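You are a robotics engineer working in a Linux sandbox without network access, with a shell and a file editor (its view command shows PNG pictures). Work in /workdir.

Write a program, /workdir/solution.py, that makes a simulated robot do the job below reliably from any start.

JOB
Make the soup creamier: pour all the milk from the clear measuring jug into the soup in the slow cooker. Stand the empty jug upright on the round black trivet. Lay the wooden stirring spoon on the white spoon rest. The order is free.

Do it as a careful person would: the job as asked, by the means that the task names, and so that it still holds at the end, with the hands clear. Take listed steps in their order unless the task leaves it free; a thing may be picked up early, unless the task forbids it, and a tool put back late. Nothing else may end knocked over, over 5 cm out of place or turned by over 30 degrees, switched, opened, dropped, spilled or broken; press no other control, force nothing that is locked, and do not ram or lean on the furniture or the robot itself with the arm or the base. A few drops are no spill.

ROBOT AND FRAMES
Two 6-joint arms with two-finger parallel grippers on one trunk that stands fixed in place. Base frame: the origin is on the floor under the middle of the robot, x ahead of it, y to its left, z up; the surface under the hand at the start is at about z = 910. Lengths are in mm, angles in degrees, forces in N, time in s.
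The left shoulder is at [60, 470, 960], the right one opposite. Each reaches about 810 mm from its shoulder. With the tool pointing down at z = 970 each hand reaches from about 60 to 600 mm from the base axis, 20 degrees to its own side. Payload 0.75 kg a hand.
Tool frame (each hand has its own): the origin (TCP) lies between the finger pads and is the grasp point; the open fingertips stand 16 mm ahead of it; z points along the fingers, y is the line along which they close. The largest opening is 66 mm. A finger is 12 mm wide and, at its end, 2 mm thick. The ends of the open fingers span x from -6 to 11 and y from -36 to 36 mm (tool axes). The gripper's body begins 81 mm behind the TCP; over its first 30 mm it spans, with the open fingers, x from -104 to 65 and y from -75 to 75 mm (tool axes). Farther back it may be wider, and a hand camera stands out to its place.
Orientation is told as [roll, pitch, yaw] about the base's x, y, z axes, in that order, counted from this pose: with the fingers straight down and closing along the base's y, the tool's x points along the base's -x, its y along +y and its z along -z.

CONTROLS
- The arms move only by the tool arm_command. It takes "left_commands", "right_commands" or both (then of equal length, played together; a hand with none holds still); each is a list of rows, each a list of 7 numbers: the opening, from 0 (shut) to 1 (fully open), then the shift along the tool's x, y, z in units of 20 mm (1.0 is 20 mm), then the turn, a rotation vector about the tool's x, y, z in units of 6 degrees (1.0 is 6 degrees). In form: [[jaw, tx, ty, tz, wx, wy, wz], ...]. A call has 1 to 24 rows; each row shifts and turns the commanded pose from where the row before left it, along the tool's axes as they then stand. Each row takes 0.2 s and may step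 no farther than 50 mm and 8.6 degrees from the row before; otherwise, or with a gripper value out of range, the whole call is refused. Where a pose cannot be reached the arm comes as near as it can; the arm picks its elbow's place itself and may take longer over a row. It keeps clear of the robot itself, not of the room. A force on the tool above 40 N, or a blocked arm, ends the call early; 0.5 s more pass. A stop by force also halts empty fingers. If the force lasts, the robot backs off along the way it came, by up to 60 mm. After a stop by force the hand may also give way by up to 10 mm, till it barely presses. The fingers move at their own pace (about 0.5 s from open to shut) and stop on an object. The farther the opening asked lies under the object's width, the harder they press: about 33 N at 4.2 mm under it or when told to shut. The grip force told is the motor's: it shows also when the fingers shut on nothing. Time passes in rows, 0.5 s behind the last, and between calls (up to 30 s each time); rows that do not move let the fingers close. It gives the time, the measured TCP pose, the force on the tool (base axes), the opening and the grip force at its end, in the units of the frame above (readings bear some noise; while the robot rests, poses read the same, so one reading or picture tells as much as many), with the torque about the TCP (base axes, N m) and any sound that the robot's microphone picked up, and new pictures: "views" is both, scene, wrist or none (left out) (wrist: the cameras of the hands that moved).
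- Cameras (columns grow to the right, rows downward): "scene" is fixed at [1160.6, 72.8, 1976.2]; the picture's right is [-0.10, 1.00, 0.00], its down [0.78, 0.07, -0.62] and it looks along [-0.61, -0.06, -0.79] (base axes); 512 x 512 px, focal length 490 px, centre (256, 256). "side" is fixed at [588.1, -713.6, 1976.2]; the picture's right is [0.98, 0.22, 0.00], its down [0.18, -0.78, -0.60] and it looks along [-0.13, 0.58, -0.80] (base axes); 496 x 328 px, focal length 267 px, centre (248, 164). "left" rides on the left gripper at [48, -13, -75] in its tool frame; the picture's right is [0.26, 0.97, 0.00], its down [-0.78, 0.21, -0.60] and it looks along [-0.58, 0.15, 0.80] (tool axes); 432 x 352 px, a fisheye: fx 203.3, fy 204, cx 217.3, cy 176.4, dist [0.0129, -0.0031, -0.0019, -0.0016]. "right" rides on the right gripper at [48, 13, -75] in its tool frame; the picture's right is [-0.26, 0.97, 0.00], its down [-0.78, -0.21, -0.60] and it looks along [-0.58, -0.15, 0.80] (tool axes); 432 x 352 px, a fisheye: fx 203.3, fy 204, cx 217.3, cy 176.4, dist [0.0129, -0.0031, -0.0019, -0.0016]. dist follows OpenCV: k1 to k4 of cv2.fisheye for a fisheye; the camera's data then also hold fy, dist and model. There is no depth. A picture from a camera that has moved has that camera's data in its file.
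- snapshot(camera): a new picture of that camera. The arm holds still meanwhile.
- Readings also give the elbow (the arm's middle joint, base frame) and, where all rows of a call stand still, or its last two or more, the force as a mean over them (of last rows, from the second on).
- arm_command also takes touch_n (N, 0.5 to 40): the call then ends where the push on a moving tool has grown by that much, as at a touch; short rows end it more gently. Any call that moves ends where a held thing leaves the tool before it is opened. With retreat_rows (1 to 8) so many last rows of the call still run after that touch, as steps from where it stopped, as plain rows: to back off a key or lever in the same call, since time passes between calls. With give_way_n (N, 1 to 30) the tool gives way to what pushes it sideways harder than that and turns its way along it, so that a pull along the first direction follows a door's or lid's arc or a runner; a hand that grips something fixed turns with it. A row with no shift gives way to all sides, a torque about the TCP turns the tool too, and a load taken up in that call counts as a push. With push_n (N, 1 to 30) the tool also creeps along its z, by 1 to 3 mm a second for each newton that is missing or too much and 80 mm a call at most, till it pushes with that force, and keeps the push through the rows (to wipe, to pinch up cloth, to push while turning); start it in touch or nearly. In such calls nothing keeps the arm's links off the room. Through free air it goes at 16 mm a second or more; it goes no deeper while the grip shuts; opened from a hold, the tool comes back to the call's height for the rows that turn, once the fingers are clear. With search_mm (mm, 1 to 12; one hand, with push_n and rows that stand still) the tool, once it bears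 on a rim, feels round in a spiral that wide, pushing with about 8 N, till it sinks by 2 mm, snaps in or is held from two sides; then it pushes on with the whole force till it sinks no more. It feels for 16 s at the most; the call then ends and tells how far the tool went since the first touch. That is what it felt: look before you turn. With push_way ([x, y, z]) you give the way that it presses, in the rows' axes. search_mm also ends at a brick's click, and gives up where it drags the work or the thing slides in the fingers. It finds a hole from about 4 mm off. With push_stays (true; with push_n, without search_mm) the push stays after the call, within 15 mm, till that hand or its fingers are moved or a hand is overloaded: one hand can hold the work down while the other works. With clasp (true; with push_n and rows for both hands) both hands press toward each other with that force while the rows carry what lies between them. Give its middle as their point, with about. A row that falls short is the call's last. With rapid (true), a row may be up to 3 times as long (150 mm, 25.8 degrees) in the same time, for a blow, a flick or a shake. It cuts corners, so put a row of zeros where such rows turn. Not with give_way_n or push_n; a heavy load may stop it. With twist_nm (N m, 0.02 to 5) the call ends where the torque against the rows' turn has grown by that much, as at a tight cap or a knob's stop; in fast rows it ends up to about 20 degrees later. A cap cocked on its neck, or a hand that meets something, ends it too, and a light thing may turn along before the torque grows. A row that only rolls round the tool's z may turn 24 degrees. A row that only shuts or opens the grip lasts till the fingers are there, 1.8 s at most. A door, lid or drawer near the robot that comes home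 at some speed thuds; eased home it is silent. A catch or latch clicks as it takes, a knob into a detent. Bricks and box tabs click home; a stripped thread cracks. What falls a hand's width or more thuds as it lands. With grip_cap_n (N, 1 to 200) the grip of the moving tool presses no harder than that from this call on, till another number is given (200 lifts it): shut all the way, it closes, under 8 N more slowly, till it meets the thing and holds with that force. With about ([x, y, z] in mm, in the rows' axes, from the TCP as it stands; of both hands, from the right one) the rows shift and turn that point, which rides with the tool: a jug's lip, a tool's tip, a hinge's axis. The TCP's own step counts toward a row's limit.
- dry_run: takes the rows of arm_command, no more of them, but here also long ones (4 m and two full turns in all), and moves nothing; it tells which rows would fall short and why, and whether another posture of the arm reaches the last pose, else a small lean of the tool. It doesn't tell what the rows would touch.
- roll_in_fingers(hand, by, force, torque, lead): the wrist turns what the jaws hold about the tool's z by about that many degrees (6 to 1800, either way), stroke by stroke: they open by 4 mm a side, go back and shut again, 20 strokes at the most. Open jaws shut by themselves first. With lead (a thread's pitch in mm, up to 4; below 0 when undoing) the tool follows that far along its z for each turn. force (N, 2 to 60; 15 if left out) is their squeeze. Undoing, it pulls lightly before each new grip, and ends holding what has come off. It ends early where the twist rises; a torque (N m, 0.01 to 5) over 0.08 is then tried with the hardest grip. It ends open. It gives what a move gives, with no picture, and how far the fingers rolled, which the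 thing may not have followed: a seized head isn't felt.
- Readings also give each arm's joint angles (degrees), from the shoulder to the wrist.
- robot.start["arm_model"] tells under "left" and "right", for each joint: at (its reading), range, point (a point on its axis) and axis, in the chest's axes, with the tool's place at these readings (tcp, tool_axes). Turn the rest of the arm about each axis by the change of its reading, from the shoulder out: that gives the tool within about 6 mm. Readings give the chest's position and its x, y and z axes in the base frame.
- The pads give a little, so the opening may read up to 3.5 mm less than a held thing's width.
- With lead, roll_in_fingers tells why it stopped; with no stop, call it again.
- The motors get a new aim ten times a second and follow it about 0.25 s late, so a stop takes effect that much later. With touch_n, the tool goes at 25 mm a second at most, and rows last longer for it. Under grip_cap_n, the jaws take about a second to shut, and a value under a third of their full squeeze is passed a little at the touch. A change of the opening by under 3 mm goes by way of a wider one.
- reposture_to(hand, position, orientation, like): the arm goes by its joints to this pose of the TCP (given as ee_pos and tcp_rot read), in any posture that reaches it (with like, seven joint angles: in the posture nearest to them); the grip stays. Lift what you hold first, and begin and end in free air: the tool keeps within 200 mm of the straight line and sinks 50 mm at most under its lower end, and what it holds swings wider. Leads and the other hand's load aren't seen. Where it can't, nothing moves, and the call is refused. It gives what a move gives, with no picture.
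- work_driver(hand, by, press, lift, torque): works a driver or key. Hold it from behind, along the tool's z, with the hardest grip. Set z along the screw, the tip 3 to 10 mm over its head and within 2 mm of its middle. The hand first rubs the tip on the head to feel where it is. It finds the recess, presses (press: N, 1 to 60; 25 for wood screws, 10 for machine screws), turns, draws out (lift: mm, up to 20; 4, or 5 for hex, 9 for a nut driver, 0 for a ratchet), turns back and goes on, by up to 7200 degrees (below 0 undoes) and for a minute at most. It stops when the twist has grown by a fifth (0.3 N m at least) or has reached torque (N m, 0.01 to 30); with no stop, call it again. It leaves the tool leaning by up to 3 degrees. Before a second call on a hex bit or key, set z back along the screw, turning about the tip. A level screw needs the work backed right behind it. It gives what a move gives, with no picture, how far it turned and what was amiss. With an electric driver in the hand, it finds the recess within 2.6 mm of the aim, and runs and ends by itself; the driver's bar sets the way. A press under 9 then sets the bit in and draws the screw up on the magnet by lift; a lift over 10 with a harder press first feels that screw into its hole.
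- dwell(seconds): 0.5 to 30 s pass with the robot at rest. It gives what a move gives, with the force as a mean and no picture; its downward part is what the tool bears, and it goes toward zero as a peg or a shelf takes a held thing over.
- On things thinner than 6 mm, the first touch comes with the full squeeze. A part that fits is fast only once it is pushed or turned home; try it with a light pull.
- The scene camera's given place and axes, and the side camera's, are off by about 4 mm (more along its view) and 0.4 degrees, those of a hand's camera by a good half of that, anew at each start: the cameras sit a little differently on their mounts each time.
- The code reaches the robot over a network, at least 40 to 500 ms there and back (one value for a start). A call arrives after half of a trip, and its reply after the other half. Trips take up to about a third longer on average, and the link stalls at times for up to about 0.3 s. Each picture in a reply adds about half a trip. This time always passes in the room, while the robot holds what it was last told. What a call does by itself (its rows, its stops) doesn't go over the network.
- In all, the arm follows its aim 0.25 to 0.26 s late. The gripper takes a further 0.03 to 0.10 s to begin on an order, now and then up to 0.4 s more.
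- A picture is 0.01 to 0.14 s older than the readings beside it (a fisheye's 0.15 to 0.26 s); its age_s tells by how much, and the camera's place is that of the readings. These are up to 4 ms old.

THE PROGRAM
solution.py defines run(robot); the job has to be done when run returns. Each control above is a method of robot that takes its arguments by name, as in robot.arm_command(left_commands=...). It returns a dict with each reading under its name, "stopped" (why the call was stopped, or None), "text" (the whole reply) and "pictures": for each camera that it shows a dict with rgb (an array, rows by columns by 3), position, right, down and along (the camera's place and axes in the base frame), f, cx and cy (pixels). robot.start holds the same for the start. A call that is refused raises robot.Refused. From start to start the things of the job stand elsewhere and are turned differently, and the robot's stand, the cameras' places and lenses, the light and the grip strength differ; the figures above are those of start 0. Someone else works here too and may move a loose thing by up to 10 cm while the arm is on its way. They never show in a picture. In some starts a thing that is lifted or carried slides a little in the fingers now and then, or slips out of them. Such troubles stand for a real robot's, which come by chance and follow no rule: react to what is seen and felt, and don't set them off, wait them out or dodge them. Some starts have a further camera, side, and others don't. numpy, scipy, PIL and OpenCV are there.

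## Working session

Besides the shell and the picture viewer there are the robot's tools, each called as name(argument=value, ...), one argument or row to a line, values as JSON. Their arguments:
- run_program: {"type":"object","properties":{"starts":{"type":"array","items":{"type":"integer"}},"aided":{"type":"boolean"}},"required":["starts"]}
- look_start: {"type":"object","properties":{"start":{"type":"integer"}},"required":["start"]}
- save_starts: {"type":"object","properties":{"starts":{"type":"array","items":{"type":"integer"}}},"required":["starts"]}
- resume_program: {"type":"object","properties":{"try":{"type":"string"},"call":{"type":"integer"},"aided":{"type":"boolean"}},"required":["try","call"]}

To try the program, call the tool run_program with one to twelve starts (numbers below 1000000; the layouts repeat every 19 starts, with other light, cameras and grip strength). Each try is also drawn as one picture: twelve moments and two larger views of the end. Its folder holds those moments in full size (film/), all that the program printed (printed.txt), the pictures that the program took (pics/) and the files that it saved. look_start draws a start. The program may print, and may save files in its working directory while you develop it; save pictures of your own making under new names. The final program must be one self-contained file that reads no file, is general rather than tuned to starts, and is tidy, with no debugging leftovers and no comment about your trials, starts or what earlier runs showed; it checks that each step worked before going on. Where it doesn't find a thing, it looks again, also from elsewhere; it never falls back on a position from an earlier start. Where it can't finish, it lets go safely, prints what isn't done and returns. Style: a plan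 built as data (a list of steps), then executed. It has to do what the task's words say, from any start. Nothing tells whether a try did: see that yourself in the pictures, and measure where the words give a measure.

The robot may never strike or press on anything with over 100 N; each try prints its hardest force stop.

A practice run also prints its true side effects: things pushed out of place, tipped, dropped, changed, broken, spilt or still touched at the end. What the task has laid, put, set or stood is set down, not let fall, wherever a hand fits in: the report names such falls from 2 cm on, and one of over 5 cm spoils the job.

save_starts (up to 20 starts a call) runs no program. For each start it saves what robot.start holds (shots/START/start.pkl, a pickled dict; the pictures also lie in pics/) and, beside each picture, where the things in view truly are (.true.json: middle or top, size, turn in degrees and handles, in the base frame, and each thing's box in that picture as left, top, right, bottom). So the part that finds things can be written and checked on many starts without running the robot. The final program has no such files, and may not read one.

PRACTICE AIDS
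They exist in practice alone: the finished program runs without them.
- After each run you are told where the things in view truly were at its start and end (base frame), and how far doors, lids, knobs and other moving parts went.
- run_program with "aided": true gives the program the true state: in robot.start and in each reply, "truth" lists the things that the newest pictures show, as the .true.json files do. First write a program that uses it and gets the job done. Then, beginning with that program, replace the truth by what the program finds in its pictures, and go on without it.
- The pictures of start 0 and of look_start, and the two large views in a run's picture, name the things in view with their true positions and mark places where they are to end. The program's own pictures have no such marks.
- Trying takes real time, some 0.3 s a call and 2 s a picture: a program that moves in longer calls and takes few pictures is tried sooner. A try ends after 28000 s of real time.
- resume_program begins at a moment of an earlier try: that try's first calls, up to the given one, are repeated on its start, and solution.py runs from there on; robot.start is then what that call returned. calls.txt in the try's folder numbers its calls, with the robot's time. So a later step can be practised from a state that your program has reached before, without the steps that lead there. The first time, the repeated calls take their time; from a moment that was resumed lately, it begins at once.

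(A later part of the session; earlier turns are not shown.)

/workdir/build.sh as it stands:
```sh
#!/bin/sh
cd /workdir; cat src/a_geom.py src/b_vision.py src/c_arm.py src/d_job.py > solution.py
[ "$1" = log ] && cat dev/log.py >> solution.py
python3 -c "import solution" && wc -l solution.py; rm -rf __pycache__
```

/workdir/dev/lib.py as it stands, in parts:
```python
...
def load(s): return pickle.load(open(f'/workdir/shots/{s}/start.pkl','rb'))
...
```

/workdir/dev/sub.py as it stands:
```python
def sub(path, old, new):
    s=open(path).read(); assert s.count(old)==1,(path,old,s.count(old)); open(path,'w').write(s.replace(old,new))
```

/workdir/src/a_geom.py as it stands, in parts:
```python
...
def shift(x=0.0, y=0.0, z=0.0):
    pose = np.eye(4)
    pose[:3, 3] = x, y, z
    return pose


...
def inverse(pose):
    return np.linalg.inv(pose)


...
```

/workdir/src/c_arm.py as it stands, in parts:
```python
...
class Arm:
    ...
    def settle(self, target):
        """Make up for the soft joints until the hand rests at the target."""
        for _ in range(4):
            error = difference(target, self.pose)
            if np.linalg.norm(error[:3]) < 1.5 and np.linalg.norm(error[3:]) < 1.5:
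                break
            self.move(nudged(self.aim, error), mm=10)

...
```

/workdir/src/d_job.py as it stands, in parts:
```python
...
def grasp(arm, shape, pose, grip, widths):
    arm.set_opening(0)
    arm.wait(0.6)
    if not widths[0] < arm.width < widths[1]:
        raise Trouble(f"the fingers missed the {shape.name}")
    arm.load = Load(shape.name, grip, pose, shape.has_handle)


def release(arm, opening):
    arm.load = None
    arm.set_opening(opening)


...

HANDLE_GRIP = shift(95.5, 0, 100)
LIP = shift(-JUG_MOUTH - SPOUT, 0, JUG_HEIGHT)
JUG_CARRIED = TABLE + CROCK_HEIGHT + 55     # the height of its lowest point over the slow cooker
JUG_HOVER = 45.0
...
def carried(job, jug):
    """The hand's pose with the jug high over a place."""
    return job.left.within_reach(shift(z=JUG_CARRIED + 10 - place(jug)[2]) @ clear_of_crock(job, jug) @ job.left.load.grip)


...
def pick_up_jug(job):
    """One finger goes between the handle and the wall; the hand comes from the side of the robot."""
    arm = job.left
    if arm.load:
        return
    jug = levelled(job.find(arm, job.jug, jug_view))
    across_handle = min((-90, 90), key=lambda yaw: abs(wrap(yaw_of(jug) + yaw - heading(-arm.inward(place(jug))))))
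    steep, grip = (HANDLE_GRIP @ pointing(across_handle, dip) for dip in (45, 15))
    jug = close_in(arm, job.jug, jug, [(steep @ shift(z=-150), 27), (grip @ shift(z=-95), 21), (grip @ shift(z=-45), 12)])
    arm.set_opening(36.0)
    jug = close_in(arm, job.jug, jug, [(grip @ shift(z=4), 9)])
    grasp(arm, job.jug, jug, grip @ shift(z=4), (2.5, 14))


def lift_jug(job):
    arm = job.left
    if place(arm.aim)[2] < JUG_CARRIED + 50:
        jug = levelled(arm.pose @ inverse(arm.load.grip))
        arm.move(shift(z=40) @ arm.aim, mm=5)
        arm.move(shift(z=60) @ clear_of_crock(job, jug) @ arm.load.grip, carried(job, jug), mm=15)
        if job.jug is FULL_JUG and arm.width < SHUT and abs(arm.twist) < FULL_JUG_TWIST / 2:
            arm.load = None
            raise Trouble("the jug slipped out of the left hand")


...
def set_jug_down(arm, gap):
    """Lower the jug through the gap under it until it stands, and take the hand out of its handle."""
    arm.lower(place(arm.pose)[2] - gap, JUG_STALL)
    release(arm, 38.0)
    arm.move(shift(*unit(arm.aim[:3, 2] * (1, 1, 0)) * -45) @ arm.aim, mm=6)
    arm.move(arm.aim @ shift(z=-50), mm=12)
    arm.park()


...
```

```bash
cd /workdir && for d in runs/024_start4[67] runs/024_start5* runs/024_start63 runs/024_start74 runs/021_start5[1-5]; do echo $d; grep -B3 -A2 "left released" $d/log.txt | sed -e 's/q \[[^]]*\]//' | cut -c1-210; done; grep -h "left grasped" runs/021*/log.txt runs/024*/log.txt | sed -e 's/q \[[^]]*\]//' | cut -c1-200
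```

```text
runs/024_start46
   left lower t 219 [ 288.2 -122.2 1037.8] err [ 0.8  0.5 -2.6] F [2.4, -7.0, 5.4] tw 0.13 gf 33.2 w 5.0   true [ 366.9 -126.2 1001. ] yaw 175.0 tilt 1 z [928.0, 1075.0] 
   left lower t 220 [ 288.3 -122.3 1037.7] err [0.9 0.4 1.3] F [1.4, -3.3, 7.1] tw 0.06 gf 33.2 w 5.0   true [ 366.9 -126.2 1001. ] yaw 175.0 tilt 1 z [928.0, 1075.0] 
   left lower t 221 [ 286.5 -122.1 1036.4] err [-0.9  0.6 -8. ] F [-3.2, 3.3, 1.7] tw 0.20 gf 32.9 w 5.0   true [ 364.9 -126.2 1002. ] yaw 175.0 tilt 2 z [926.0, 1077.0] 
   left released t 222 [ 286.8 -121.7 1035.6] err [-0.6  1.  -8.8] F [-0.3, 1.9, 2.0] tw -0.04 gf 0.0 w 38.2    
      true [ 364.9 -126.2 1002. ] yaw 175.0 tilt 2 z [926.0, 1077.0]
      true [ 366.9 -127.2 1001. ] yaw 175.0 tilt 1 z [928.0, 1075.0]
runs/024_start47
   left lower t 244 [ 430.9   39.8 1030.9] err [-0.1 -0.7 -1.1] F [2.4, -1.8, 6.2] tw -0.00 gf 33.5 w 9.2   true [ 422.9  -33.4 1002. ] yaw 73.0 tilt 1 z [929.0, 1075.0] 
   left lower t 245 [ 431.4   39.5 1029.1] err [ 0.4 -1.   1.1] F [-0.6, 0.2, 5.2] tw -0.07 gf 32.6 w 9.1   true [ 422.7  -33.3 1002. ] yaw 72.0 tilt 1 z [928.0, 1075.0] 
   left lower t 246 [ 432.1   41.2 1028. ] err [ 1.1  0.7 -8. ] F [-0.5, 3.6, 0.7] tw -0.13 gf 33.3 w 9.2   true [ 422.7  -32.3 1003. ] yaw 72.0 tilt 2 z [927.0, 1078.0] 
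   left released t 247 [ 432.    41.1 1028.2] err [ 1.   0.6 -7.8] F [-0.8, 5.4, 0.0] tw 0.02 gf 0.0 w 37.8    
      true [ 422.7  -32.3 1003. ] yaw 72.0 tilt 2 z [927.0, 1078.0]
      true [ 422.7  -35.3 1001. ] yaw 72.0 tilt 0 z [929.0, 1074.0]
runs/024_start56
   left lower t 262 [ 416.4   42.6 1036.5] err [-0.5 -2.2  1.9] F [0.1, 1.9, 5.5] tw -0.11 gf 28.6 w 4.6   true [ 365.4  -24.4 1004. ] yaw 62.0 tilt 3 z [928.0, 1080.0] 
   left lower t 263 [ 416.8   42.9 1035.4] err [-0.1 -1.9  4.8] F [1.4, -1.3, 8.5] tw -0.24 gf 28.8 w 4.6   true [ 365.4  -24.4 1004. ] yaw 62.0 tilt 3 z [928.0, 1080.0] 
   left lower t 264 [ 417.1   44.2 1034.3] err [ 0.2 -0.6 -4.3] F [-3.7, 4.5, -0.7] tw -0.45 gf 29.1 w 4.6   true [ 366.6  -24.5 1004. ] yaw 63.0 tilt 4 z [926.0, 1082.0] 
   left released t 267 [ 417.4   44.6 1033.9] err [ 0.5 -0.2 -4.7] F [-1.4, 1.3, -1.6] tw 0.07 gf 0.2 w 37.4    
      true [ 366.6  -24.5 1004. ] yaw 63.0 tilt 4 z [926.0, 1082.0]
      true [ 369.8  -27.  1001. ] yaw 59.0 tilt 0 z [929.0, 1074.0]
runs/024_start63
   left lower t 208 [ 487.7  -47.7 1032.1] err [ 1.8 -2.8  0.3] F [2.0, -2.7, 5.0] tw -0.02 gf 32.9 w 3.4   true [ 416.8 -125.  1005. ] yaw 59.0 tilt 5 z [926.0, 1084.0] 
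   left lower t 209 [ 488.1  -47.2 1031.4] err [ 2.2 -2.3  3.6] F [3.2, -3.9, 6.2] tw -0.20 gf 33.3 w 3.4   true [ 417.8 -124.  1005. ] yaw 59.0 tilt 5 z [925.0, 1085.0] 
   left lower t 210 [ 488.5  -45.2 1029.6] err [ 2.6 -0.3 -6.2] F [-0.7, 2.5, 0.3] tw -0.46 gf 33.4 w 3.4   true [ 419.  -124.1 1005. ] yaw 60.0 tilt 6 z [923.0, 1088.0] 
   left released t 211 [ 488.5  -45.2 1029.6] err [ 2.6 -0.3 -6.2] F [-2.1, 4.4, 1.2] tw -0.04 gf 0.1 w 37.6    
      true [ 419.  -124.1 1005. ] yaw 60.0 tilt 6 z [923.0, 1088.0]
      true [ 419.2 -129.6 1001. ] yaw 56.0 tilt 0 z [929.0, 1074.0]
runs/024_start74
   left lower t 211 [ 468.9    3.6 1032.1] err [ 0.1 -0.6 -0.9] F [0.2, -2.1, 4.4] tw 0.01 gf 25.9 w 6.2   true [ 419.4  -78.4 1001. ] yaw 62.0 tilt 0 z [928.0, 1074.0] 
   left lower t 212 [ 469.     3.6 1031.6] err [ 0.2 -0.6  2.6] F [0.8, -1.2, 5.5] tw -0.02 gf 25.8 w 6.2   true [ 419.4  -78.4 1002. ] yaw 62.0 tilt 1 z [928.0, 1075.0] 
   left lower t 213 [ 469.7    5.  1030.4] err [ 0.9  0.8 -6.6] F [-2.9, 4.7, 0.7] tw -0.07 gf 26.0 w 6.2   true [ 420.6  -77.5 1002. ] yaw 63.0 tilt 2 z [927.0, 1078.0] 
   left released t 215 [ 469.9    5.  1030.8] err [ 1.1  0.8 -6.2] F [-0.6, 1.5, -1.1] tw -0.00 gf 0.1 w 38.1    
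      true [ 420.6  -77.5 1002. ] yaw 63.0 tilt 2 z [927.0, 1078.0]
      true [ 418.6  -80.5 1001. ] yaw 63.0 tilt 0 z [929.0, 1074.0]
runs/021_start51
   left lower t 245 [ 264.   -43.7 1019.7] err [1.  0.3 2.9] F [-0.1, -3.1, 6.9] tw 0.02 gf 32.8 w 6.3   true [ 373.9  -24.8 1003. ] yaw -175.0 tilt 2 z [926.0, 1079.0] 
   left lower t 246 [ 263.8  -43.6 1018.7] err [0.8 0.4 5.9] F [0.0, -2.4, 8.1] tw 0.09 gf 33.2 w 6.3   true [ 373.9  -23.8 1003. ] yaw -175.0 tilt 2 z [926.0, 1079.0] 
   left lower t 247 [ 261.5  -43.7 1016.7] err [-1.5  0.3 -4.1] F [-2.4, 4.2, -0.1] tw 0.27 gf 32.7 w 6.3   true [ 372.  -26. 1003.] yaw -176.0 tilt 3 z [925.0, 1081.0] 
   left released t 249 [ 262.1  -43.2 1016.2] err [-0.9  0.8 -4.6] F [-1.8, 2.2, -0.6] tw -0.03 gf 0.1 w 38.1    
      true [ 372.  -26. 1003.] yaw -176.0 tilt 3 z [925.0, 1081.0]
      true [ 376.  -27. 1001.] yaw -176.0 tilt 0 z [929.0, 1074.0]
runs/021_start52
   left lower t 247 [ 480.5   66.1 1027.8] err [-0.6 -1.1  2.1] F [2.0, -1.6, 6.1] tw -0.07 gf 33.5 w 3.8   true [ 415.9  -26.6 1002. ] yaw 64.0 tilt 1 z [928.0, 1075.0] 
   left lower t 248 [ 481.    66.  1027.5] err [-0.1 -1.2  5.8] F [1.1, -1.2, 8.6] tw -0.08 gf 33.0 w 3.8   true [ 416.9  -26.6 1002. ] yaw 64.0 tilt 1 z [928.0, 1076.0] 
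   left lower t 249 [ 481.6   67.5 1026.4] err [ 0.5  0.3 -3.3] F [-0.2, 1.2, -0.4] tw -0.31 gf 33.0 w 3.8   true [ 418.1  -26.7 1002. ] yaw 65.0 tilt 2 z [927.0, 1078.0] 
   left released t 250 [ 481.3   67.  1026.6] err [ 0.2 -0.2 -3.1] F [-0.5, -1.8, 2.5] tw -0.14 gf 0.0 w 37.9    
      true [ 418.1  -26.7 1002. ] yaw 65.0 tilt 2 z [927.0, 1078.0]
      true [ 415.9  -28.6 1001. ] yaw 64.0 tilt 0 z [929.0, 1074.0]
runs/021_start53
   left lower t 230 [ 318.9  -53.  1019.6] err [ 0.9 -0.2 -0. ] F [0.6, -2.7, 6.1] tw 0.03 gf 31.0 w 5.5   true [ 419.9  -29.3 1002. ] yaw -173.0 tilt 2 z [926.0, 1078.0] 
   left lower t 231 [ 318.4  -52.8 1019.4] err [0.4 0.  3.8] F [-1.1, -1.9, 6.0] tw 0.03 gf 30.8 w 5.5   true [ 419.9  -29.3 1002. ] yaw -173.0 tilt 3 z [926.0, 1079.0] 
   left lower t 232 [ 316.6  -53.3 1018. ] err [-1.4 -0.5 -5.6] F [-2.7, 3.9, 0.2] tw 0.15 gf 30.6 w 5.5   true [ 417.9  -30.5 1003. ] yaw -174.0 tilt 4 z [925.0, 1081.0] 
   left released t 234 [ 316.7  -53.3 1018.3] err [-1.3 -0.5 -5.3] F [1.4, -1.6, 0.5] tw 0.07 gf 0.0 w 38.5    
      true [ 417.9  -30.5 1003. ] yaw -174.0 tilt 4 z [925.0, 1081.0]
      true [ 422.9  -30.5 1001. ] yaw -174.0 tilt 1 z [928.0, 1075.0]
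runs/021_start54
   left lower t 229 [ 422.2   42.3 1041.6] err [ 1.6 -0.2  8.6] F [2.6, -1.2, 8.7] tw -0.32 gf 32.5 w 9.1   true [ 393.9  -44.6 1005. ] yaw 64.0 tilt 5 z [926.0, 1085.0] 
   left lower t 230 [ 422.7   42.8 1039.4] err [ 2.1  0.3 10.4] F [2.3, -0.9, 9.8] tw -0.38 gf 33.3 w 9.2   true [ 395.1  -44.7 1004. ] yaw 65.0 tilt 3 z [927.0, 1081.0] 
   left lower t 231 [ 423.5   45.1 1036.8] err [ 2.9  2.6 -0.2] F [-3.0, 7.0, 0.2] tw -0.50 gf 33.2 w 9.5   true [ 398.8  -44.  1002. ] yaw 68.0 tilt 1 z [928.0, 1076.0] 
   left released t 234 [ 423.7   45.2 1037. ] err [3.1 2.7 0. ] F [0.0, 3.1, -1.5] tw 0.04 gf 0.1 w 38.4    
      true [ 398.8  -44.  1002. ] yaw 68.0 tilt 1 z [928.0, 1076.0]
      true [ 398.8  -43.  1001. ] yaw 68.0 tilt 0 z [929.0, 1074.0]
runs/021_start55
   left lower t 194 [ 458.2    7.4 1029.7] err [-0.  -2.2  1. ] F [0.6, -1.8, 5.0] tw -0.05 gf 28.9 w 8.4   true [ 416.9  -78.6 1002. ] yaw 64.0 tilt 1 z [928.0, 1075.0] 
   left lower t 195 [ 458.4    7.4 1028.8] err [ 0.2 -2.2  4.1] F [1.7, -0.9, 6.4] tw -0.03 gf 29.3 w 8.4   true [ 416.6  -78.5 1002. ] yaw 63.0 tilt 1 z [928.0, 1076.0] 
   left lower t 196 [ 459.7    9.2 1027.7] err [ 1.5 -0.4 -5. ] F [-0.1, 3.4, 0.1] tw -0.16 gf 28.3 w 8.4   true [ 417.9  -77.6 1002. ] yaw 64.0 tilt 2 z [927.0, 1078.0] 
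   left released t 198 [ 459.6    9.2 1027.4] err [ 1.4 -0.4 -5.3] F [-0.3, -0.6, 0.1] tw -0.02 gf 0.0 w 38.2    
      true [ 417.9  -77.6 1002. ] yaw 64.0 tilt 2 z [927.0, 1078.0]
      true [ 417.9  -81.6 1001. ] yaw 64.0 tilt 0 z [929.0, 1074.0]
   left grasped t 161 [ 334.8   80.5 1017.6] err [ 1.4  0.6 -3.9] F [-1.1, 7.7, 1.1] tw 0.30 gf 33.4 w 6.1   true [342.7 193.  983. ] yaw -93.0 tilt 1 z [909.0, 1058.0] 
   left grasped t 163 [ 404.5  292.8 1003.2] err [ 1.3  0.4 -4.3] F [7.9, -4.3, 0.5] tw -0.04 gf 33.1 w 8.1   true [377.1 187.3 983. ] yaw 78.0 tilt 1 z [909.0, 1057.0] 
   left grasped t 149 [ 354.2   93.  1012.6] err [ 0.3  2.7 -6.8] F [-1.5, 6.5, -0.3] tw 0.24 gf 31.3 w 5.5   true [371.1 195.6 983. ] yaw -103.0 tilt 1 z [909.0, 1057.0] 
   left grasped t 150 [ 325.7  286.4 1002.7] err [-0.1  2.8  0.5] F [-4.9, 9.0, 0.9] tw -0.15 gf 33.1 w 9.5   true [333.8 195.  983. ] yaw 89.0 tilt 0 z [910.0, 1056.0] 
   left grasped t 120 [ 381.5  243.8 1006.7] err [-1.2  1.9 -0.5] F [-4.7, 8.3, 0.9] tw 0.04 gf 29.1 w 8.6   true [381.8 148.  983. ] yaw 89.0 tilt 1 z [909.0, 1056.0] 
   left grasped t 420 [ 328.7  283.5 1015.5] err [-0.7  3.1 -0.5] F [-4.9, 7.6, 0.2] tw -0.05 gf 28.7 w 8.6   true [330. 199. 983.] yaw 90.0 tilt 1 z [910.0, 1056.0] 
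   left grasped t 178 [432.8 305.5 998.7] err [-1.   0.8  0.5] F [-6.4, 5.5, -0.1] tw 0.12 gf 32.9 w 7.9   true [431. 200. 983.] yaw 90.0 tilt 1 z [909.0, 1056.0] 
   left grasped t 144 [ 386.3  256.5 1007.4] err [-0.2  0.7  0.9] F [-2.7, 0.5, 2.2] tw -0.15 gf 33.4 w 8.7   true [380. 151. 983.] yaw 90.0 tilt 1 z [909.0, 1056.0] 
   left grasped t 129 [327.9 301.6 998.5] err [ 0.9  0.8 -2.5] F [4.8, -3.0, 0.1] tw -0.08 gf 32.9 w 8.5   true [330. 202. 983.] yaw 90.0 tilt 1 z [909.0, 1056.0] 
   left grasped t 139 [354.7  33.4 997.9] err [  0.7  -2.3 -13.1] F [2.2, -7.1, 0.4] tw 0.12 gf 33.1 w 5.5   true [369.9 134.9 983. ] yaw -98.0 tilt 1 z [909.0, 1057.0] 
   left grasped t 287 [ 383.5  200.7 1010.6] err [-1.7  2.   0.3] F [-4.4, 8.0, 1.5] tw 0.03 gf 33.1 w 8.4   true [380. 101. 983.] yaw 90.0 tilt 0 z [909.0, 1056.0] 
   left grasped t 421 [ 478.1  -28.4 1029.7] err [  2.6  -2.  -24.5] F [6.8, -11.0, 0.5] tw -0.37 gf 32.9 w 6.6   true [ 428.9 -116.6 1002. ] yaw 64.0 tilt 1 z [928.0, 1075.0] 
   left grasped t 141 [ 375.7  269.6 1011.4] err [-1.2  1.7 -0.4] F [-1.4, 6.7, 1.5] tw 0.09 gf 33.0 w 9.7   true [385.3 196.  983. ] yaw 87.0 tilt 1 z [910.0, 1056.0] 
   left grasped t 136 [358.6  33.3 996.3] err [  2.7  -1.6 -10.4] F [1.6, -8.7, 0.1] tw 0.07 gf 33.1 w 8.4   true [348.2 106.  983. ] yaw -91.0 tilt 0 z [910.0, 1056.0] 
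   left grasped t 164 [ 367.9  271.4 1010. ] err [-1.3  3.  -1.2] F [-5.1, 8.6, 1.4] tw 0.05 gf 33.0 w 9.2   true [380.8 197.  983. ] yaw 89.0 tilt 0 z [909.0, 1056.0] 
   left grasped t 166 [ 330.   284.1 1015. ] err [0.3 0.4 2.2] F [0.4, 3.8, 3.7] tw -0.04 gf 29.1 w 8.4   true [330. 200. 983.] yaw 90.0 tilt 1 z [909.0, 1057.0] 
   left grasped t 127 [ 383.6  200.2 1009.8] err [-0.3  1.4 -0. ] F [-5.1, 7.3, 0.4] tw -0.07 gf 33.2 w 8.4   true [380. 101. 983.] yaw 90.0 tilt 1 z [910.0, 1056.0] 
   left grasped t 134 [ 376.1  242.4 1010.3] err [-0.4  0.8 -0.2] F [-4.1, 6.6, -0.7] tw -0.00 gf 33.1 w 9.3   true [380. 149. 983.] yaw 90.0 tilt 1 z [909.0, 1056.0] 
   left grasped t 126 [ 377.3  244.7 1004.1] err [-0.8  2.3 -0.2] F [-4.0, 6.4, 0.8] tw 0.01 gf 26.6 w 9.1   true [380. 149. 983.] yaw 90.0 tilt 0 z [909.0, 1056.0] 
```

```bash
cd /workdir && cp -r src src_v16 && python3 - <<'EOF'
exec(open('dev/sub.py').read())
p='src/d_job.py'
sub(p,'''HANDLE_GRIP = shift(95.5, 0, 100)
''','''HANDLE_GRIP = shift(95.5, 0, 100)
HOOK = shift(z=13)      # from there up to where the handle's top lies on the inner finger
''')
sub(p,'''    """One finger goes between the handle and the wall; the hand comes from the side of the robot."""''',
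'''    """One finger goes between the handle and the wall and hooks under the handle's top."""''')
sub(p,'''(grip @ shift(z=-95), 21), (grip @ shift(z=-45), 12)])''','''(grip @ shift(z=-95), 27), (grip @ shift(z=-45), 15)])''')
sub(p,'''    grasp(arm, job.jug, jug, grip @ shift(z=4), (2.5, 14))
''','''    arm.settle(HOOK @ arm.pose)
    grasp(arm, job.jug, jug, HOOK @ grip @ shift(z=4), (2.5, 14))
''')
sub(p,'''@ arm.load.grip, carried(job, jug), mm=15)
        if job.jug''','''@ arm.load.grip, carried(job, jug), mm=10)
        if job.jug''')
sub(p,'''    release(arm, 38.0)
''','''    release(arm, 38.0)
    arm.settle(inverse(HOOK) @ arm.pose)
''')
EOF
./build.sh log; diff src_v16/d_job.py src/d_job.py; grep -n "track measuring jug" runs/024_start47/log.txt | cut -c1-200 | head -14
```

```text
1202 solution.py
234a235
> HOOK = shift(z=13)      # from there up to where the handle's top lies on the inner finger
272c273
<     """One finger goes between the handle and the wall; the hand comes from the side of the robot."""
---
>     """One finger goes between the handle and the wall and hooks under the handle's top."""
279c280
<     jug = close_in(arm, job.jug, jug, [(steep @ shift(z=-150), 27), (grip @ shift(z=-95), 21), (grip @ shift(z=-45), 12)])
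---
>     jug = close_in(arm, job.jug, jug, [(steep @ shift(z=-150), 27), (grip @ shift(z=-95), 27), (grip @ shift(z=-45), 15)])
282c283,284
<     grasp(arm, job.jug, jug, grip @ shift(z=4), (2.5, 14))
---
>     arm.settle(HOOK @ arm.pose)
>     grasp(arm, job.jug, jug, HOOK @ grip @ shift(z=4), (2.5, 14))
290c292
<         arm.move(shift(z=60) @ clear_of_crock(job, jug) @ arm.load.grip, carried(job, jug), mm=15)
---
>         arm.move(shift(z=60) @ clear_of_crock(job, jug) @ arm.load.grip, carried(job, jug), mm=10)
376a379
>     arm.settle(inverse(HOOK) @ arm.pose)
76:   #24 left track measuring jug [387.8 177.1 930.9  87.5  -1.4  -3.3] merit 0.85 fit 0.85 shown 0.98 col 1.00 true [380. 201. 983.] yaw 90.0 tilt 1 z [909.0, 1056.0]
78:   #25 left track measuring jug [383.8 187.5 924.   86.4   0.2  -3.8] merit 0.86 fit 0.86 shown 0.82 col 1.00 true [380. 201. 983.] yaw 90.0 tilt 1 z [909.0, 1056.0]
80:   #26 left track measuring jug [357.6 175.2 911.   86.3   0.7  -0.8] merit 0.59 fit 0.79 shown 0.45 col 0.90 true [380. 201. 983.] yaw 90.0 tilt 1 z [909.0, 1056.0]
92:   #31 left track measuring jug [388.5 177.4 930.7  87.3  -1.4  -3.3] merit 0.84 fit 0.84 shown 0.98 col 1.00 true [380. 201. 983.] yaw 90.0 tilt 1 z [909.0, 1056.0]
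94:   #32 left track measuring jug [384.  187.8 924.2  86.9   0.4  -3.5] merit 0.87 fit 0.87 shown 0.82 col 1.00 true [380. 201. 983.] yaw 90.0 tilt 1 z [909.0, 1056.0]
96:   #33 left track measuring jug [358.1 175.3 911.   86.7   0.7  -0.9] merit 0.60 fit 0.81 shown 0.44 col 0.92 true [380. 201. 983.] yaw 90.0 tilt 1 z [909.0, 1056.0]
108:   #38 left track measuring jug [388.2 177.1 930.5  87.5  -1.3  -3.2] merit 0.84 fit 0.84 shown 0.97 col 1.00 true [380. 201. 983.] yaw 90.0 tilt 1 z [909.0, 1056.0]
110:   #39 left track measuring jug [383.8 187.2 924.   86.4   0.2  -3.7] merit 0.86 fit 0.86 shown 0.82 col 1.00 true [380. 201. 983.] yaw 90.0 tilt 1 z [909.0, 1056.0]
112:   #40 left track measuring jug [358.  175.5 911.2  86.    0.7  -0.8] merit 0.60 fit 0.81 shown 0.45 col 0.93 true [380. 201. 983.] yaw 90.0 tilt 1 z [909.0, 1056.0]
113:   #41 left track measuring jug [357.7 178.2 909.   86.9   1.4   0.1] merit 0.63 fit 0.77 shown 0.49 col 0.99 true [380. 201. 983.] yaw 90.0 tilt 1 z [909.0, 1056.0]
114:   #42 left track measuring jug [356.5 180.2 907.8  86.5   0.9   2. ] merit 0.47 fit 0.80 shown 0.35 col 0.98 true [381. 200. 983.] yaw 90.0 tilt 1 z [909.0, 1056.0]
134:   #48 right track measuring jug (empty) [438.2 -10.4 965.9  71.1   2.2  -2.4] merit 0.62 fit 0.62 shown 1.00 col 1.00 true [ 444.7  -15.3 1037. ] yaw 72.0 tilt 4 z [957.0, 1117.0]
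135:   #48 right track measuring jug (empty) [437.1 -10.8 966.5  58.4   3.8  -0.8] merit 0.55 fit 0.55 shown 1.00 col 1.00 true [ 444.7  -15.3 1037. ] yaw 72.0 tilt 4 z [957.0, 1117.0]
136:   #48 right track measuring jug (empty) [438.3 -10.3 965.8  71.1   2.2  -2.4] merit 0.62 fit 0.62 shown 1.00 col 1.00 true [ 444.7  -15.3 1037. ] yaw 72.0 tilt 4 z [957.0, 1117.0]
```

run_program(
  starts=[47,69,51,53,61,74],
  aided=true,
)

```text
start 47: the program ran to its end; ended at 231 s after 166 calls; force stops 0; side effects: none; picture: runs/041_start47/film.png
truly, at the start (base frame, mm): measuring jug middle [380.0, 215.0, 983.0], turned 90.0 degrees; stoneware crock middle [650.0, 300.0, 1055.0], turned 76.0 degrees; trivet middle [420.0, -30.0, 920.0], turned 90.0 degrees; wooden spoon middle [349.0, -322.0, 916.0], turned -91.0 degrees; spoon rest middle [517.0, -318.0, 925.0], turned 81.0 degrees; pepper shaker middle [360.0, -530.0, 954.0], turned 130.0 degrees; carrot piece middle [590.0, 401.0, 1094.0], turned 76.0 degrees; potato chunk middle [583.0, 361.0, 1093.0], turned 76.0 degrees; potato chunk middle [593.0, 399.0, 1072.0], turned 76.0 degrees; carrot piece middle [574.0, 323.0, 1093.0], turned 76.0 degrees; potato chunk middle [592.0, 361.0, 1072.0], turned 76.0 degrees; beef crumble middle [600.0, 363.0, 1094.0], turned 76.0 degrees; potato chunk middle [589.0, 325.0, 1072.0], turned 76.0 degrees; carrot piece middle [603.0, 335.0, 1094.0], turned 76.0 degrees; melting cheese piece middle [626.0, 398.0, 1097.0], turned 76.0 degrees; potato chunk middle [597.0, 313.0, 1094.0], turned 76.0 degrees
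truly, at the end (base frame, mm): measuring jug middle [426.0, -19.0, 1001.0], turned 68.0 degrees; stoneware crock middle [650.0, 300.0, 1055.0], turned 76.0 degrees; trivet middle [420.0, -31.0, 920.0], turned 90.0 degrees; wooden spoon middle [517.0, -336.0, 932.0], turned 83.0 degrees; spoon rest middle [518.0, -319.0, 925.0], turned 82.0 degrees; pepper shaker middle [360.0, -530.0, 954.0], turned 130.0 degrees; carrot piece middle [590.0, 401.0, 1094.0], turned 76.0 degrees; potato chunk middle [583.0, 361.0, 1093.0], turned 76.0 degrees; potato chunk middle [593.0, 399.0, 1072.0], turned 76.0 degrees; carrot piece middle [574.0, 323.0, 1093.0], turned 76.0 degrees; potato chunk middle [592.0, 361.0, 1072.0], turned 76.0 degrees; beef crumble middle [600.0, 363.0, 1094.0], turned 76.0 degrees; potato chunk middle [589.0, 325.0, 1072.0], turned 76.0 degrees; carrot piece middle [603.0, 335.0, 1094.0], turned 76.0 degrees; melting cheese piece middle [626.0, 398.0, 1097.0], turned 76.0 degrees; potato chunk middle [597.0, 313.0, 1094.0], turned 76.0 degrees
truly, parts that move: left lid clip turns from 90 (shut) to 16 (open) degrees: 16 at the start, 16 to 16 on the way, 16 at the end; right lid clip turns from 90 (shut) to 16 (open) degrees: 16 at the start, 16 to 16 on the way, 16 at the end
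Done: lay the spoon on the spoon rest.
Done: pour the milk into the soup and stand the jug on the trivet.

start 69: the program ran to its end; ended at 266 s after 174 calls; force stops 0; side effects: none; picture: runs/041_start69/film.png
truly, at the start (base frame, mm): measuring jug middle [380.0, 165.0, 983.0], turned 90.0 degrees; stoneware crock middle [650.0, 250.0, 1055.0], turned 76.0 degrees; trivet middle [420.0, -80.0, 920.0], turned 90.0 degrees; wooden spoon middle [399.0, -350.0, 917.0], turned 90.0 degrees; spoon rest middle [529.0, -323.0, 925.0], turned -96.0 degrees; pepper shaker middle [360.0, -580.0, 954.0], turned 130.0 degrees; carrot piece middle [590.0, 351.0, 1094.0], turned 76.0 degrees; potato chunk middle [583.0, 311.0, 1093.0], turned 76.0 degrees; potato chunk middle [592.0, 311.0, 1072.0], turned 76.0 degrees; beef crumble middle [600.0, 313.0, 1094.0], turned 76.0 degrees; potato chunk middle [591.0, 311.0, 1040.0], turned 76.0 degrees; melting cheese piece middle [626.0, 348.0, 1097.0], turned 76.0 degrees; potato chunk middle [589.0, 275.0, 1072.0], turned 76.0 degrees; carrot piece middle [603.0, 285.0, 1094.0], turned 76.0 degrees; slow cooker cord middle [348.0, 345.0, 822.0]; potato chunk middle [597.0, 263.0, 1094.0], turned 76.0 degrees
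truly, at the end (base frame, mm): measuring jug middle [424.0, -75.0, 1001.0], turned 60.0 degrees; stoneware crock middle [650.0, 250.0, 1055.0], turned 76.0 degrees; trivet middle [420.0, -80.0, 920.0], turned 90.0 degrees; wooden spoon middle [533.0, -312.0, 932.0], turned -97.0 degrees; spoon rest middle [530.0, -324.0, 925.0], turned -98.0 degrees; pepper shaker middle [360.0, -580.0, 954.0], turned 130.0 degrees; carrot piece middle [590.0, 351.0, 1094.0], turned 76.0 degrees; potato chunk middle [583.0, 311.0, 1093.0], turned 76.0 degrees; potato chunk middle [592.0, 311.0, 1072.0], turned 76.0 degrees; beef crumble middle [600.0, 313.0, 1094.0], turned 76.0 degrees; potato chunk middle [591.0, 311.0, 1040.0], turned 76.0 degrees; melting cheese piece middle [626.0, 348.0, 1097.0], turned 76.0 degrees; potato chunk middle [589.0, 275.0, 1072.0], turned 76.0 degrees; slow cooker cord middle [348.0, 345.0, 822.0]; carrot piece middle [603.0, 285.0, 1094.0], turned 76.0 degrees; potato chunk middle [596.0, 263.0, 1094.0], turned 76.0 degrees
truly, parts that move: left lid clip turns from 90 (shut) to 16 (open) degrees: 16 at the start, 16 to 16 on the way, 16 at the end; right lid clip turns from 90 (shut) to 16 (open) degrees: 16 at the start, 16 to 16 on the way, 16 at the end
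Done: lay the spoon on the spoon rest.
Done: pour the milk into the soup and stand the jug on the trivet.

start 51: the program ran to its end; ended at 280 s after 166 calls; force stops 0; side effects: none; picture: runs/041_start51/film.png
truly, at the start (base frame, mm): measuring jug middle [342.0, 181.0, 983.0], turned -93.0 degrees; stoneware crock middle [600.0, 300.0, 1055.0], turned 76.0 degrees; trivet middle [370.0, -30.0, 920.0], turned 90.0 degrees; wooden spoon middle [349.0, -300.0, 917.0], turned 90.0 degrees; spoon rest middle [468.0, -280.0, 925.0], turned 90.0 degrees; pepper shaker middle [310.0, -530.0, 954.0], turned 130.0 degrees; potato chunk middle [533.0, 361.0, 1093.0], turned 76.0 degrees; potato chunk middle [543.0, 399.0, 1072.0], turned 76.0 degrees; carrot piece middle [524.0, 323.0, 1093.0], turned 76.0 degrees; potato chunk middle [542.0, 361.0, 1072.0], turned 76.0 degrees; beef crumble middle [550.0, 363.0, 1094.0], turned 76.0 degrees; beef chunk middle [547.0, 395.0, 1041.0], turned 76.0 degrees; melting cheese piece middle [576.0, 398.0, 1097.0], turned 76.0 degrees; potato chunk middle [539.0, 325.0, 1072.0], turned 76.0 degrees; carrot piece middle [553.0, 335.0, 1094.0], turned 76.0 degrees; potato chunk middle [547.0, 313.0, 1094.0], turned 76.0 degrees
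truly, at the end (base frame, mm): measuring jug middle [366.0, -25.0, 1001.0], turned -172.0 degrees; stoneware crock middle [600.0, 300.0, 1055.0], turned 76.0 degrees; trivet middle [370.0, -30.0, 920.0], turned 90.0 degrees; wooden spoon middle [467.0, -293.0, 932.0], turned 90.0 degrees; spoon rest middle [468.0, -281.0, 925.0], turned 90.0 degrees; pepper shaker middle [310.0, -530.0, 954.0], turned 130.0 degrees; potato chunk middle [533.0, 361.0, 1093.0], turned 76.0 degrees; potato chunk middle [543.0, 399.0, 1072.0], turned 76.0 degrees; carrot piece middle [524.0, 323.0, 1093.0], turned 76.0 degrees; potato chunk middle [542.0, 361.0, 1072.0], turned 76.0 degrees; beef crumble middle [550.0, 363.0, 1094.0], turned 76.0 degrees; beef chunk middle [547.0, 395.0, 1041.0], turned 76.0 degrees; melting cheese piece middle [576.0, 398.0, 1097.0], turned 76.0 degrees; potato chunk middle [539.0, 325.0, 1072.0], turned 76.0 degrees; carrot piece middle [553.0, 335.0, 1094.0], turned 76.0 degrees; potato chunk middle [547.0, 313.0, 1094.0], turned 76.0 degrees
truly, parts that move: left lid clip turns from 90 (shut) to 16 (open) degrees: 16 at the start, 16 to 16 on the way, 16 at the end
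Done: lay the spoon on the spoon rest.
Done: pour the milk into the soup and stand the jug on the trivet.

start 53: the program ran to its end; ended at 271 s after 174 calls; force stops 0; side effects: none; picture: runs/041_start53/film.png
truly, at the start (base frame, mm): measuring jug middle [369.0, 184.0, 983.0], turned -103.0 degrees; stoneware crock middle [650.0, 300.0, 1055.0], turned 76.0 degrees; trivet middle [420.0, -30.0, 920.0], turned 90.0 degrees; wooden spoon middle [399.0, -300.0, 917.0], turned 90.0 degrees; spoon rest middle [527.0, -319.0, 925.0], turned 101.0 degrees; pepper shaker middle [360.0, -530.0, 954.0], turned 130.0 degrees; carrot piece middle [590.0, 401.0, 1094.0], turned 76.0 degrees; potato chunk middle [583.0, 361.0, 1093.0], turned 76.0 degrees; potato chunk middle [593.0, 399.0, 1072.0], turned 76.0 degrees; carrot piece middle [574.0, 323.0, 1093.0], turned 76.0 degrees; potato chunk middle [592.0, 361.0, 1072.0], turned 76.0 degrees; beef crumble middle [600.0, 363.0, 1094.0], turned 76.0 degrees; beef chunk middle [597.0, 395.0, 1041.0], turned 76.0 degrees; potato chunk middle [591.0, 361.0, 1040.0], turned 76.0 degrees; potato chunk middle [589.0, 325.0, 1072.0], turned 76.0 degrees; carrot piece middle [603.0, 335.0, 1094.0], turned 76.0 degrees
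truly, at the end (base frame, mm): measuring jug middle [407.0, -31.0, 1001.0], turned -170.0 degrees; stoneware crock middle [650.0, 300.0, 1055.0], turned 76.0 degrees; trivet middle [420.0, -30.0, 920.0], turned 89.0 degrees; wooden spoon middle [529.0, -335.0, 931.0], turned 101.0 degrees; spoon rest middle [527.0, -319.0, 925.0], turned 101.0 degrees; pepper shaker middle [360.0, -530.0, 954.0], turned 130.0 degrees; carrot piece middle [590.0, 401.0, 1094.0], turned 76.0 degrees; potato chunk middle [583.0, 361.0, 1093.0], turned 76.0 degrees; potato chunk middle [593.0, 399.0, 1072.0], turned 76.0 degrees; carrot piece middle [574.0, 323.0, 1093.0], turned 76.0 degrees; potato chunk middle [592.0, 361.0, 1072.0], turned 76.0 degrees; beef crumble middle [600.0, 363.0, 1094.0], turned 76.0 degrees; beef chunk middle [597.0, 395.0, 1041.0], turned 76.0 degrees; potato chunk middle [591.0, 361.0, 1040.0], turned 76.0 degrees; potato chunk middle [589.0, 325.0, 1072.0], turned 76.0 degrees; carrot piece middle [603.0, 335.0, 1094.0], turned 76.0 degrees
truly, parts that move: left lid clip turns from 90 (shut) to 16 (open) degrees: 16 at the start, 16 to 16 on the way, 16 at the end
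Done: lay the spoon on the spoon rest.
Done: pour the milk into the soup and stand the jug on the trivet.

start 61: the program ran to its end; ended at 254 s after 171 calls; force stops 0; side effects: none; picture: runs/041_start61/film.png
truly, at the start (base frame, mm): measuring jug middle [369.0, 124.0, 983.0], turned -98.0 degrees; stoneware crock middle [650.0, 250.0, 1055.0], turned 76.0 degrees; trivet middle [420.0, -80.0, 920.0], turned 90.0 degrees; wooden spoon middle [399.0, -350.0, 917.0], turned 90.0 degrees; spoon rest middle [507.0, -350.0, 925.0], turned -94.0 degrees; pepper shaker middle [360.0, -580.0, 954.0], turned 130.0 degrees; carrot piece middle [590.0, 351.0, 1094.0], turned 76.0 degrees; potato chunk middle [583.0, 311.0, 1093.0], turned 76.0 degrees; potato chunk middle [593.0, 349.0, 1072.0], turned 76.0 degrees; potato chunk middle [592.0, 311.0, 1072.0], turned 76.0 degrees; carrot piece middle [574.0, 273.0, 1093.0], turned 76.0 degrees; beef crumble middle [600.0, 313.0, 1094.0], turned 76.0 degrees; potato chunk middle [591.0, 311.0, 1040.0], turned 76.0 degrees; melting cheese piece middle [626.0, 348.0, 1097.0], turned 76.0 degrees; potato chunk middle [589.0, 275.0, 1072.0], turned 76.0 degrees; carrot piece middle [603.0, 285.0, 1094.0], turned 76.0 degrees
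truly, at the end (base frame, mm): measuring jug middle [407.0, -84.0, 1001.0], turned 180.0 degrees; stoneware crock middle [650.0, 250.0, 1055.0], turned 76.0 degrees; trivet middle [420.0, -80.0, 920.0], turned 90.0 degrees; wooden spoon middle [510.0, -340.0, 931.0], turned -94.0 degrees; spoon rest middle [507.0, -350.0, 925.0], turned -94.0 degrees; pepper shaker middle [360.0, -580.0, 954.0], turned 130.0 degrees; carrot piece middle [590.0, 351.0, 1094.0], turned 76.0 degrees; potato chunk middle [583.0, 311.0, 1093.0], turned 76.0 degrees; potato chunk middle [593.0, 349.0, 1072.0], turned 76.0 degrees; potato chunk middle [592.0, 311.0, 1072.0], turned 76.0 degrees; carrot piece middle [574.0, 273.0, 1093.0], turned 76.0 degrees; beef crumble middle [600.0, 313.0, 1094.0], turned 76.0 degrees; potato chunk middle [591.0, 311.0, 1040.0], turned 76.0 degrees; melting cheese piece middle [626.0, 348.0, 1097.0], turned 76.0 degrees; potato chunk middle [589.0, 275.0, 1072.0], turned 76.0 degrees; carrot piece middle [603.0, 285.0, 1094.0], turned 76.0 degrees
truly, parts that move: left lid clip turns from 90 (shut) to 16 (open) degrees: 16 at the start, 16 to 16 on the way, 16 at the end
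Done: lay the spoon on the spoon rest.
Done: pour the milk into the soup and stand the jug on the trivet.

start 74: the program ran to its end; ended at 255 s after 170 calls; force stops 0; side effects: none; picture: runs/041_start74/film.png
truly, at the start (base frame, mm): measuring jug middle [380.0, 165.0, 983.0], turned 90.0 degrees; stoneware crock middle [650.0, 250.0, 1055.0], turned 76.0 degrees; trivet middle [420.0, -80.0, 920.0], turned 90.0 degrees; wooden spoon middle [341.0, -368.0, 916.0], turned -92.0 degrees; spoon rest middle [520.0, -344.0, 925.0], turned -78.0 degrees; pepper shaker middle [360.0, -580.0, 954.0], turned 130.0 degrees; carrot piece middle [590.0, 351.0, 1094.0], turned 76.0 degrees; potato chunk middle [583.0, 311.0, 1093.0], turned 76.0 degrees; potato chunk middle [593.0, 349.0, 1072.0], turned 76.0 degrees; potato chunk middle [592.0, 311.0, 1072.0], turned 76.0 degrees; carrot piece middle [574.0, 273.0, 1093.0], turned 76.0 degrees; beef crumble middle [600.0, 313.0, 1094.0], turned 76.0 degrees; potato chunk middle [591.0, 311.0, 1040.0], turned 76.0 degrees; melting cheese piece middle [626.0, 348.0, 1097.0], turned 76.0 degrees; potato chunk middle [589.0, 275.0, 1072.0], turned 76.0 degrees; carrot piece middle [603.0, 285.0, 1094.0], turned 76.0 degrees
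truly, at the end (base frame, mm): measuring jug middle [424.0, -70.0, 1001.0], turned 61.0 degrees; stoneware crock middle [650.0, 250.0, 1055.0], turned 76.0 degrees; trivet middle [420.0, -80.0, 920.0], turned 90.0 degrees; wooden spoon middle [518.0, -327.0, 931.0], turned -78.0 degrees; spoon rest middle [519.0, -344.0, 925.0], turned -79.0 degrees; pepper shaker middle [360.0, -580.0, 954.0], turned 130.0 degrees; carrot piece middle [590.0, 351.0, 1094.0], turned 76.0 degrees; potato chunk middle [583.0, 311.0, 1093.0], turned 76.0 degrees; potato chunk middle [593.0, 349.0, 1072.0], turned 76.0 degrees; potato chunk middle [592.0, 311.0, 1072.0], turned 76.0 degrees; carrot piece middle [574.0, 273.0, 1093.0], turned 76.0 degrees; beef crumble middle [600.0, 313.0, 1094.0], turned 76.0 degrees; potato chunk middle [591.0, 311.0, 1040.0], turned 76.0 degrees; melting cheese piece middle [626.0, 348.0, 1097.0], turned 76.0 degrees; potato chunk middle [589.0, 275.0, 1072.0], turned 76.0 degrees; carrot piece middle [603.0, 285.0, 1094.0], turned 76.0 degrees
truly, parts that move: left lid clip turns from 90 (shut) to 16 (open) degrees: 16 at the start, 16 to 16 on the way, 16 at the end; right lid clip turns from 90 (shut) to 16 (open) degrees: 16 at the start, 16 to 16 on the way, 16 at the end
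Done: lay the spoon on the spoon rest.
Done: pour the milk into the soup and stand the jug on the trivet.
```

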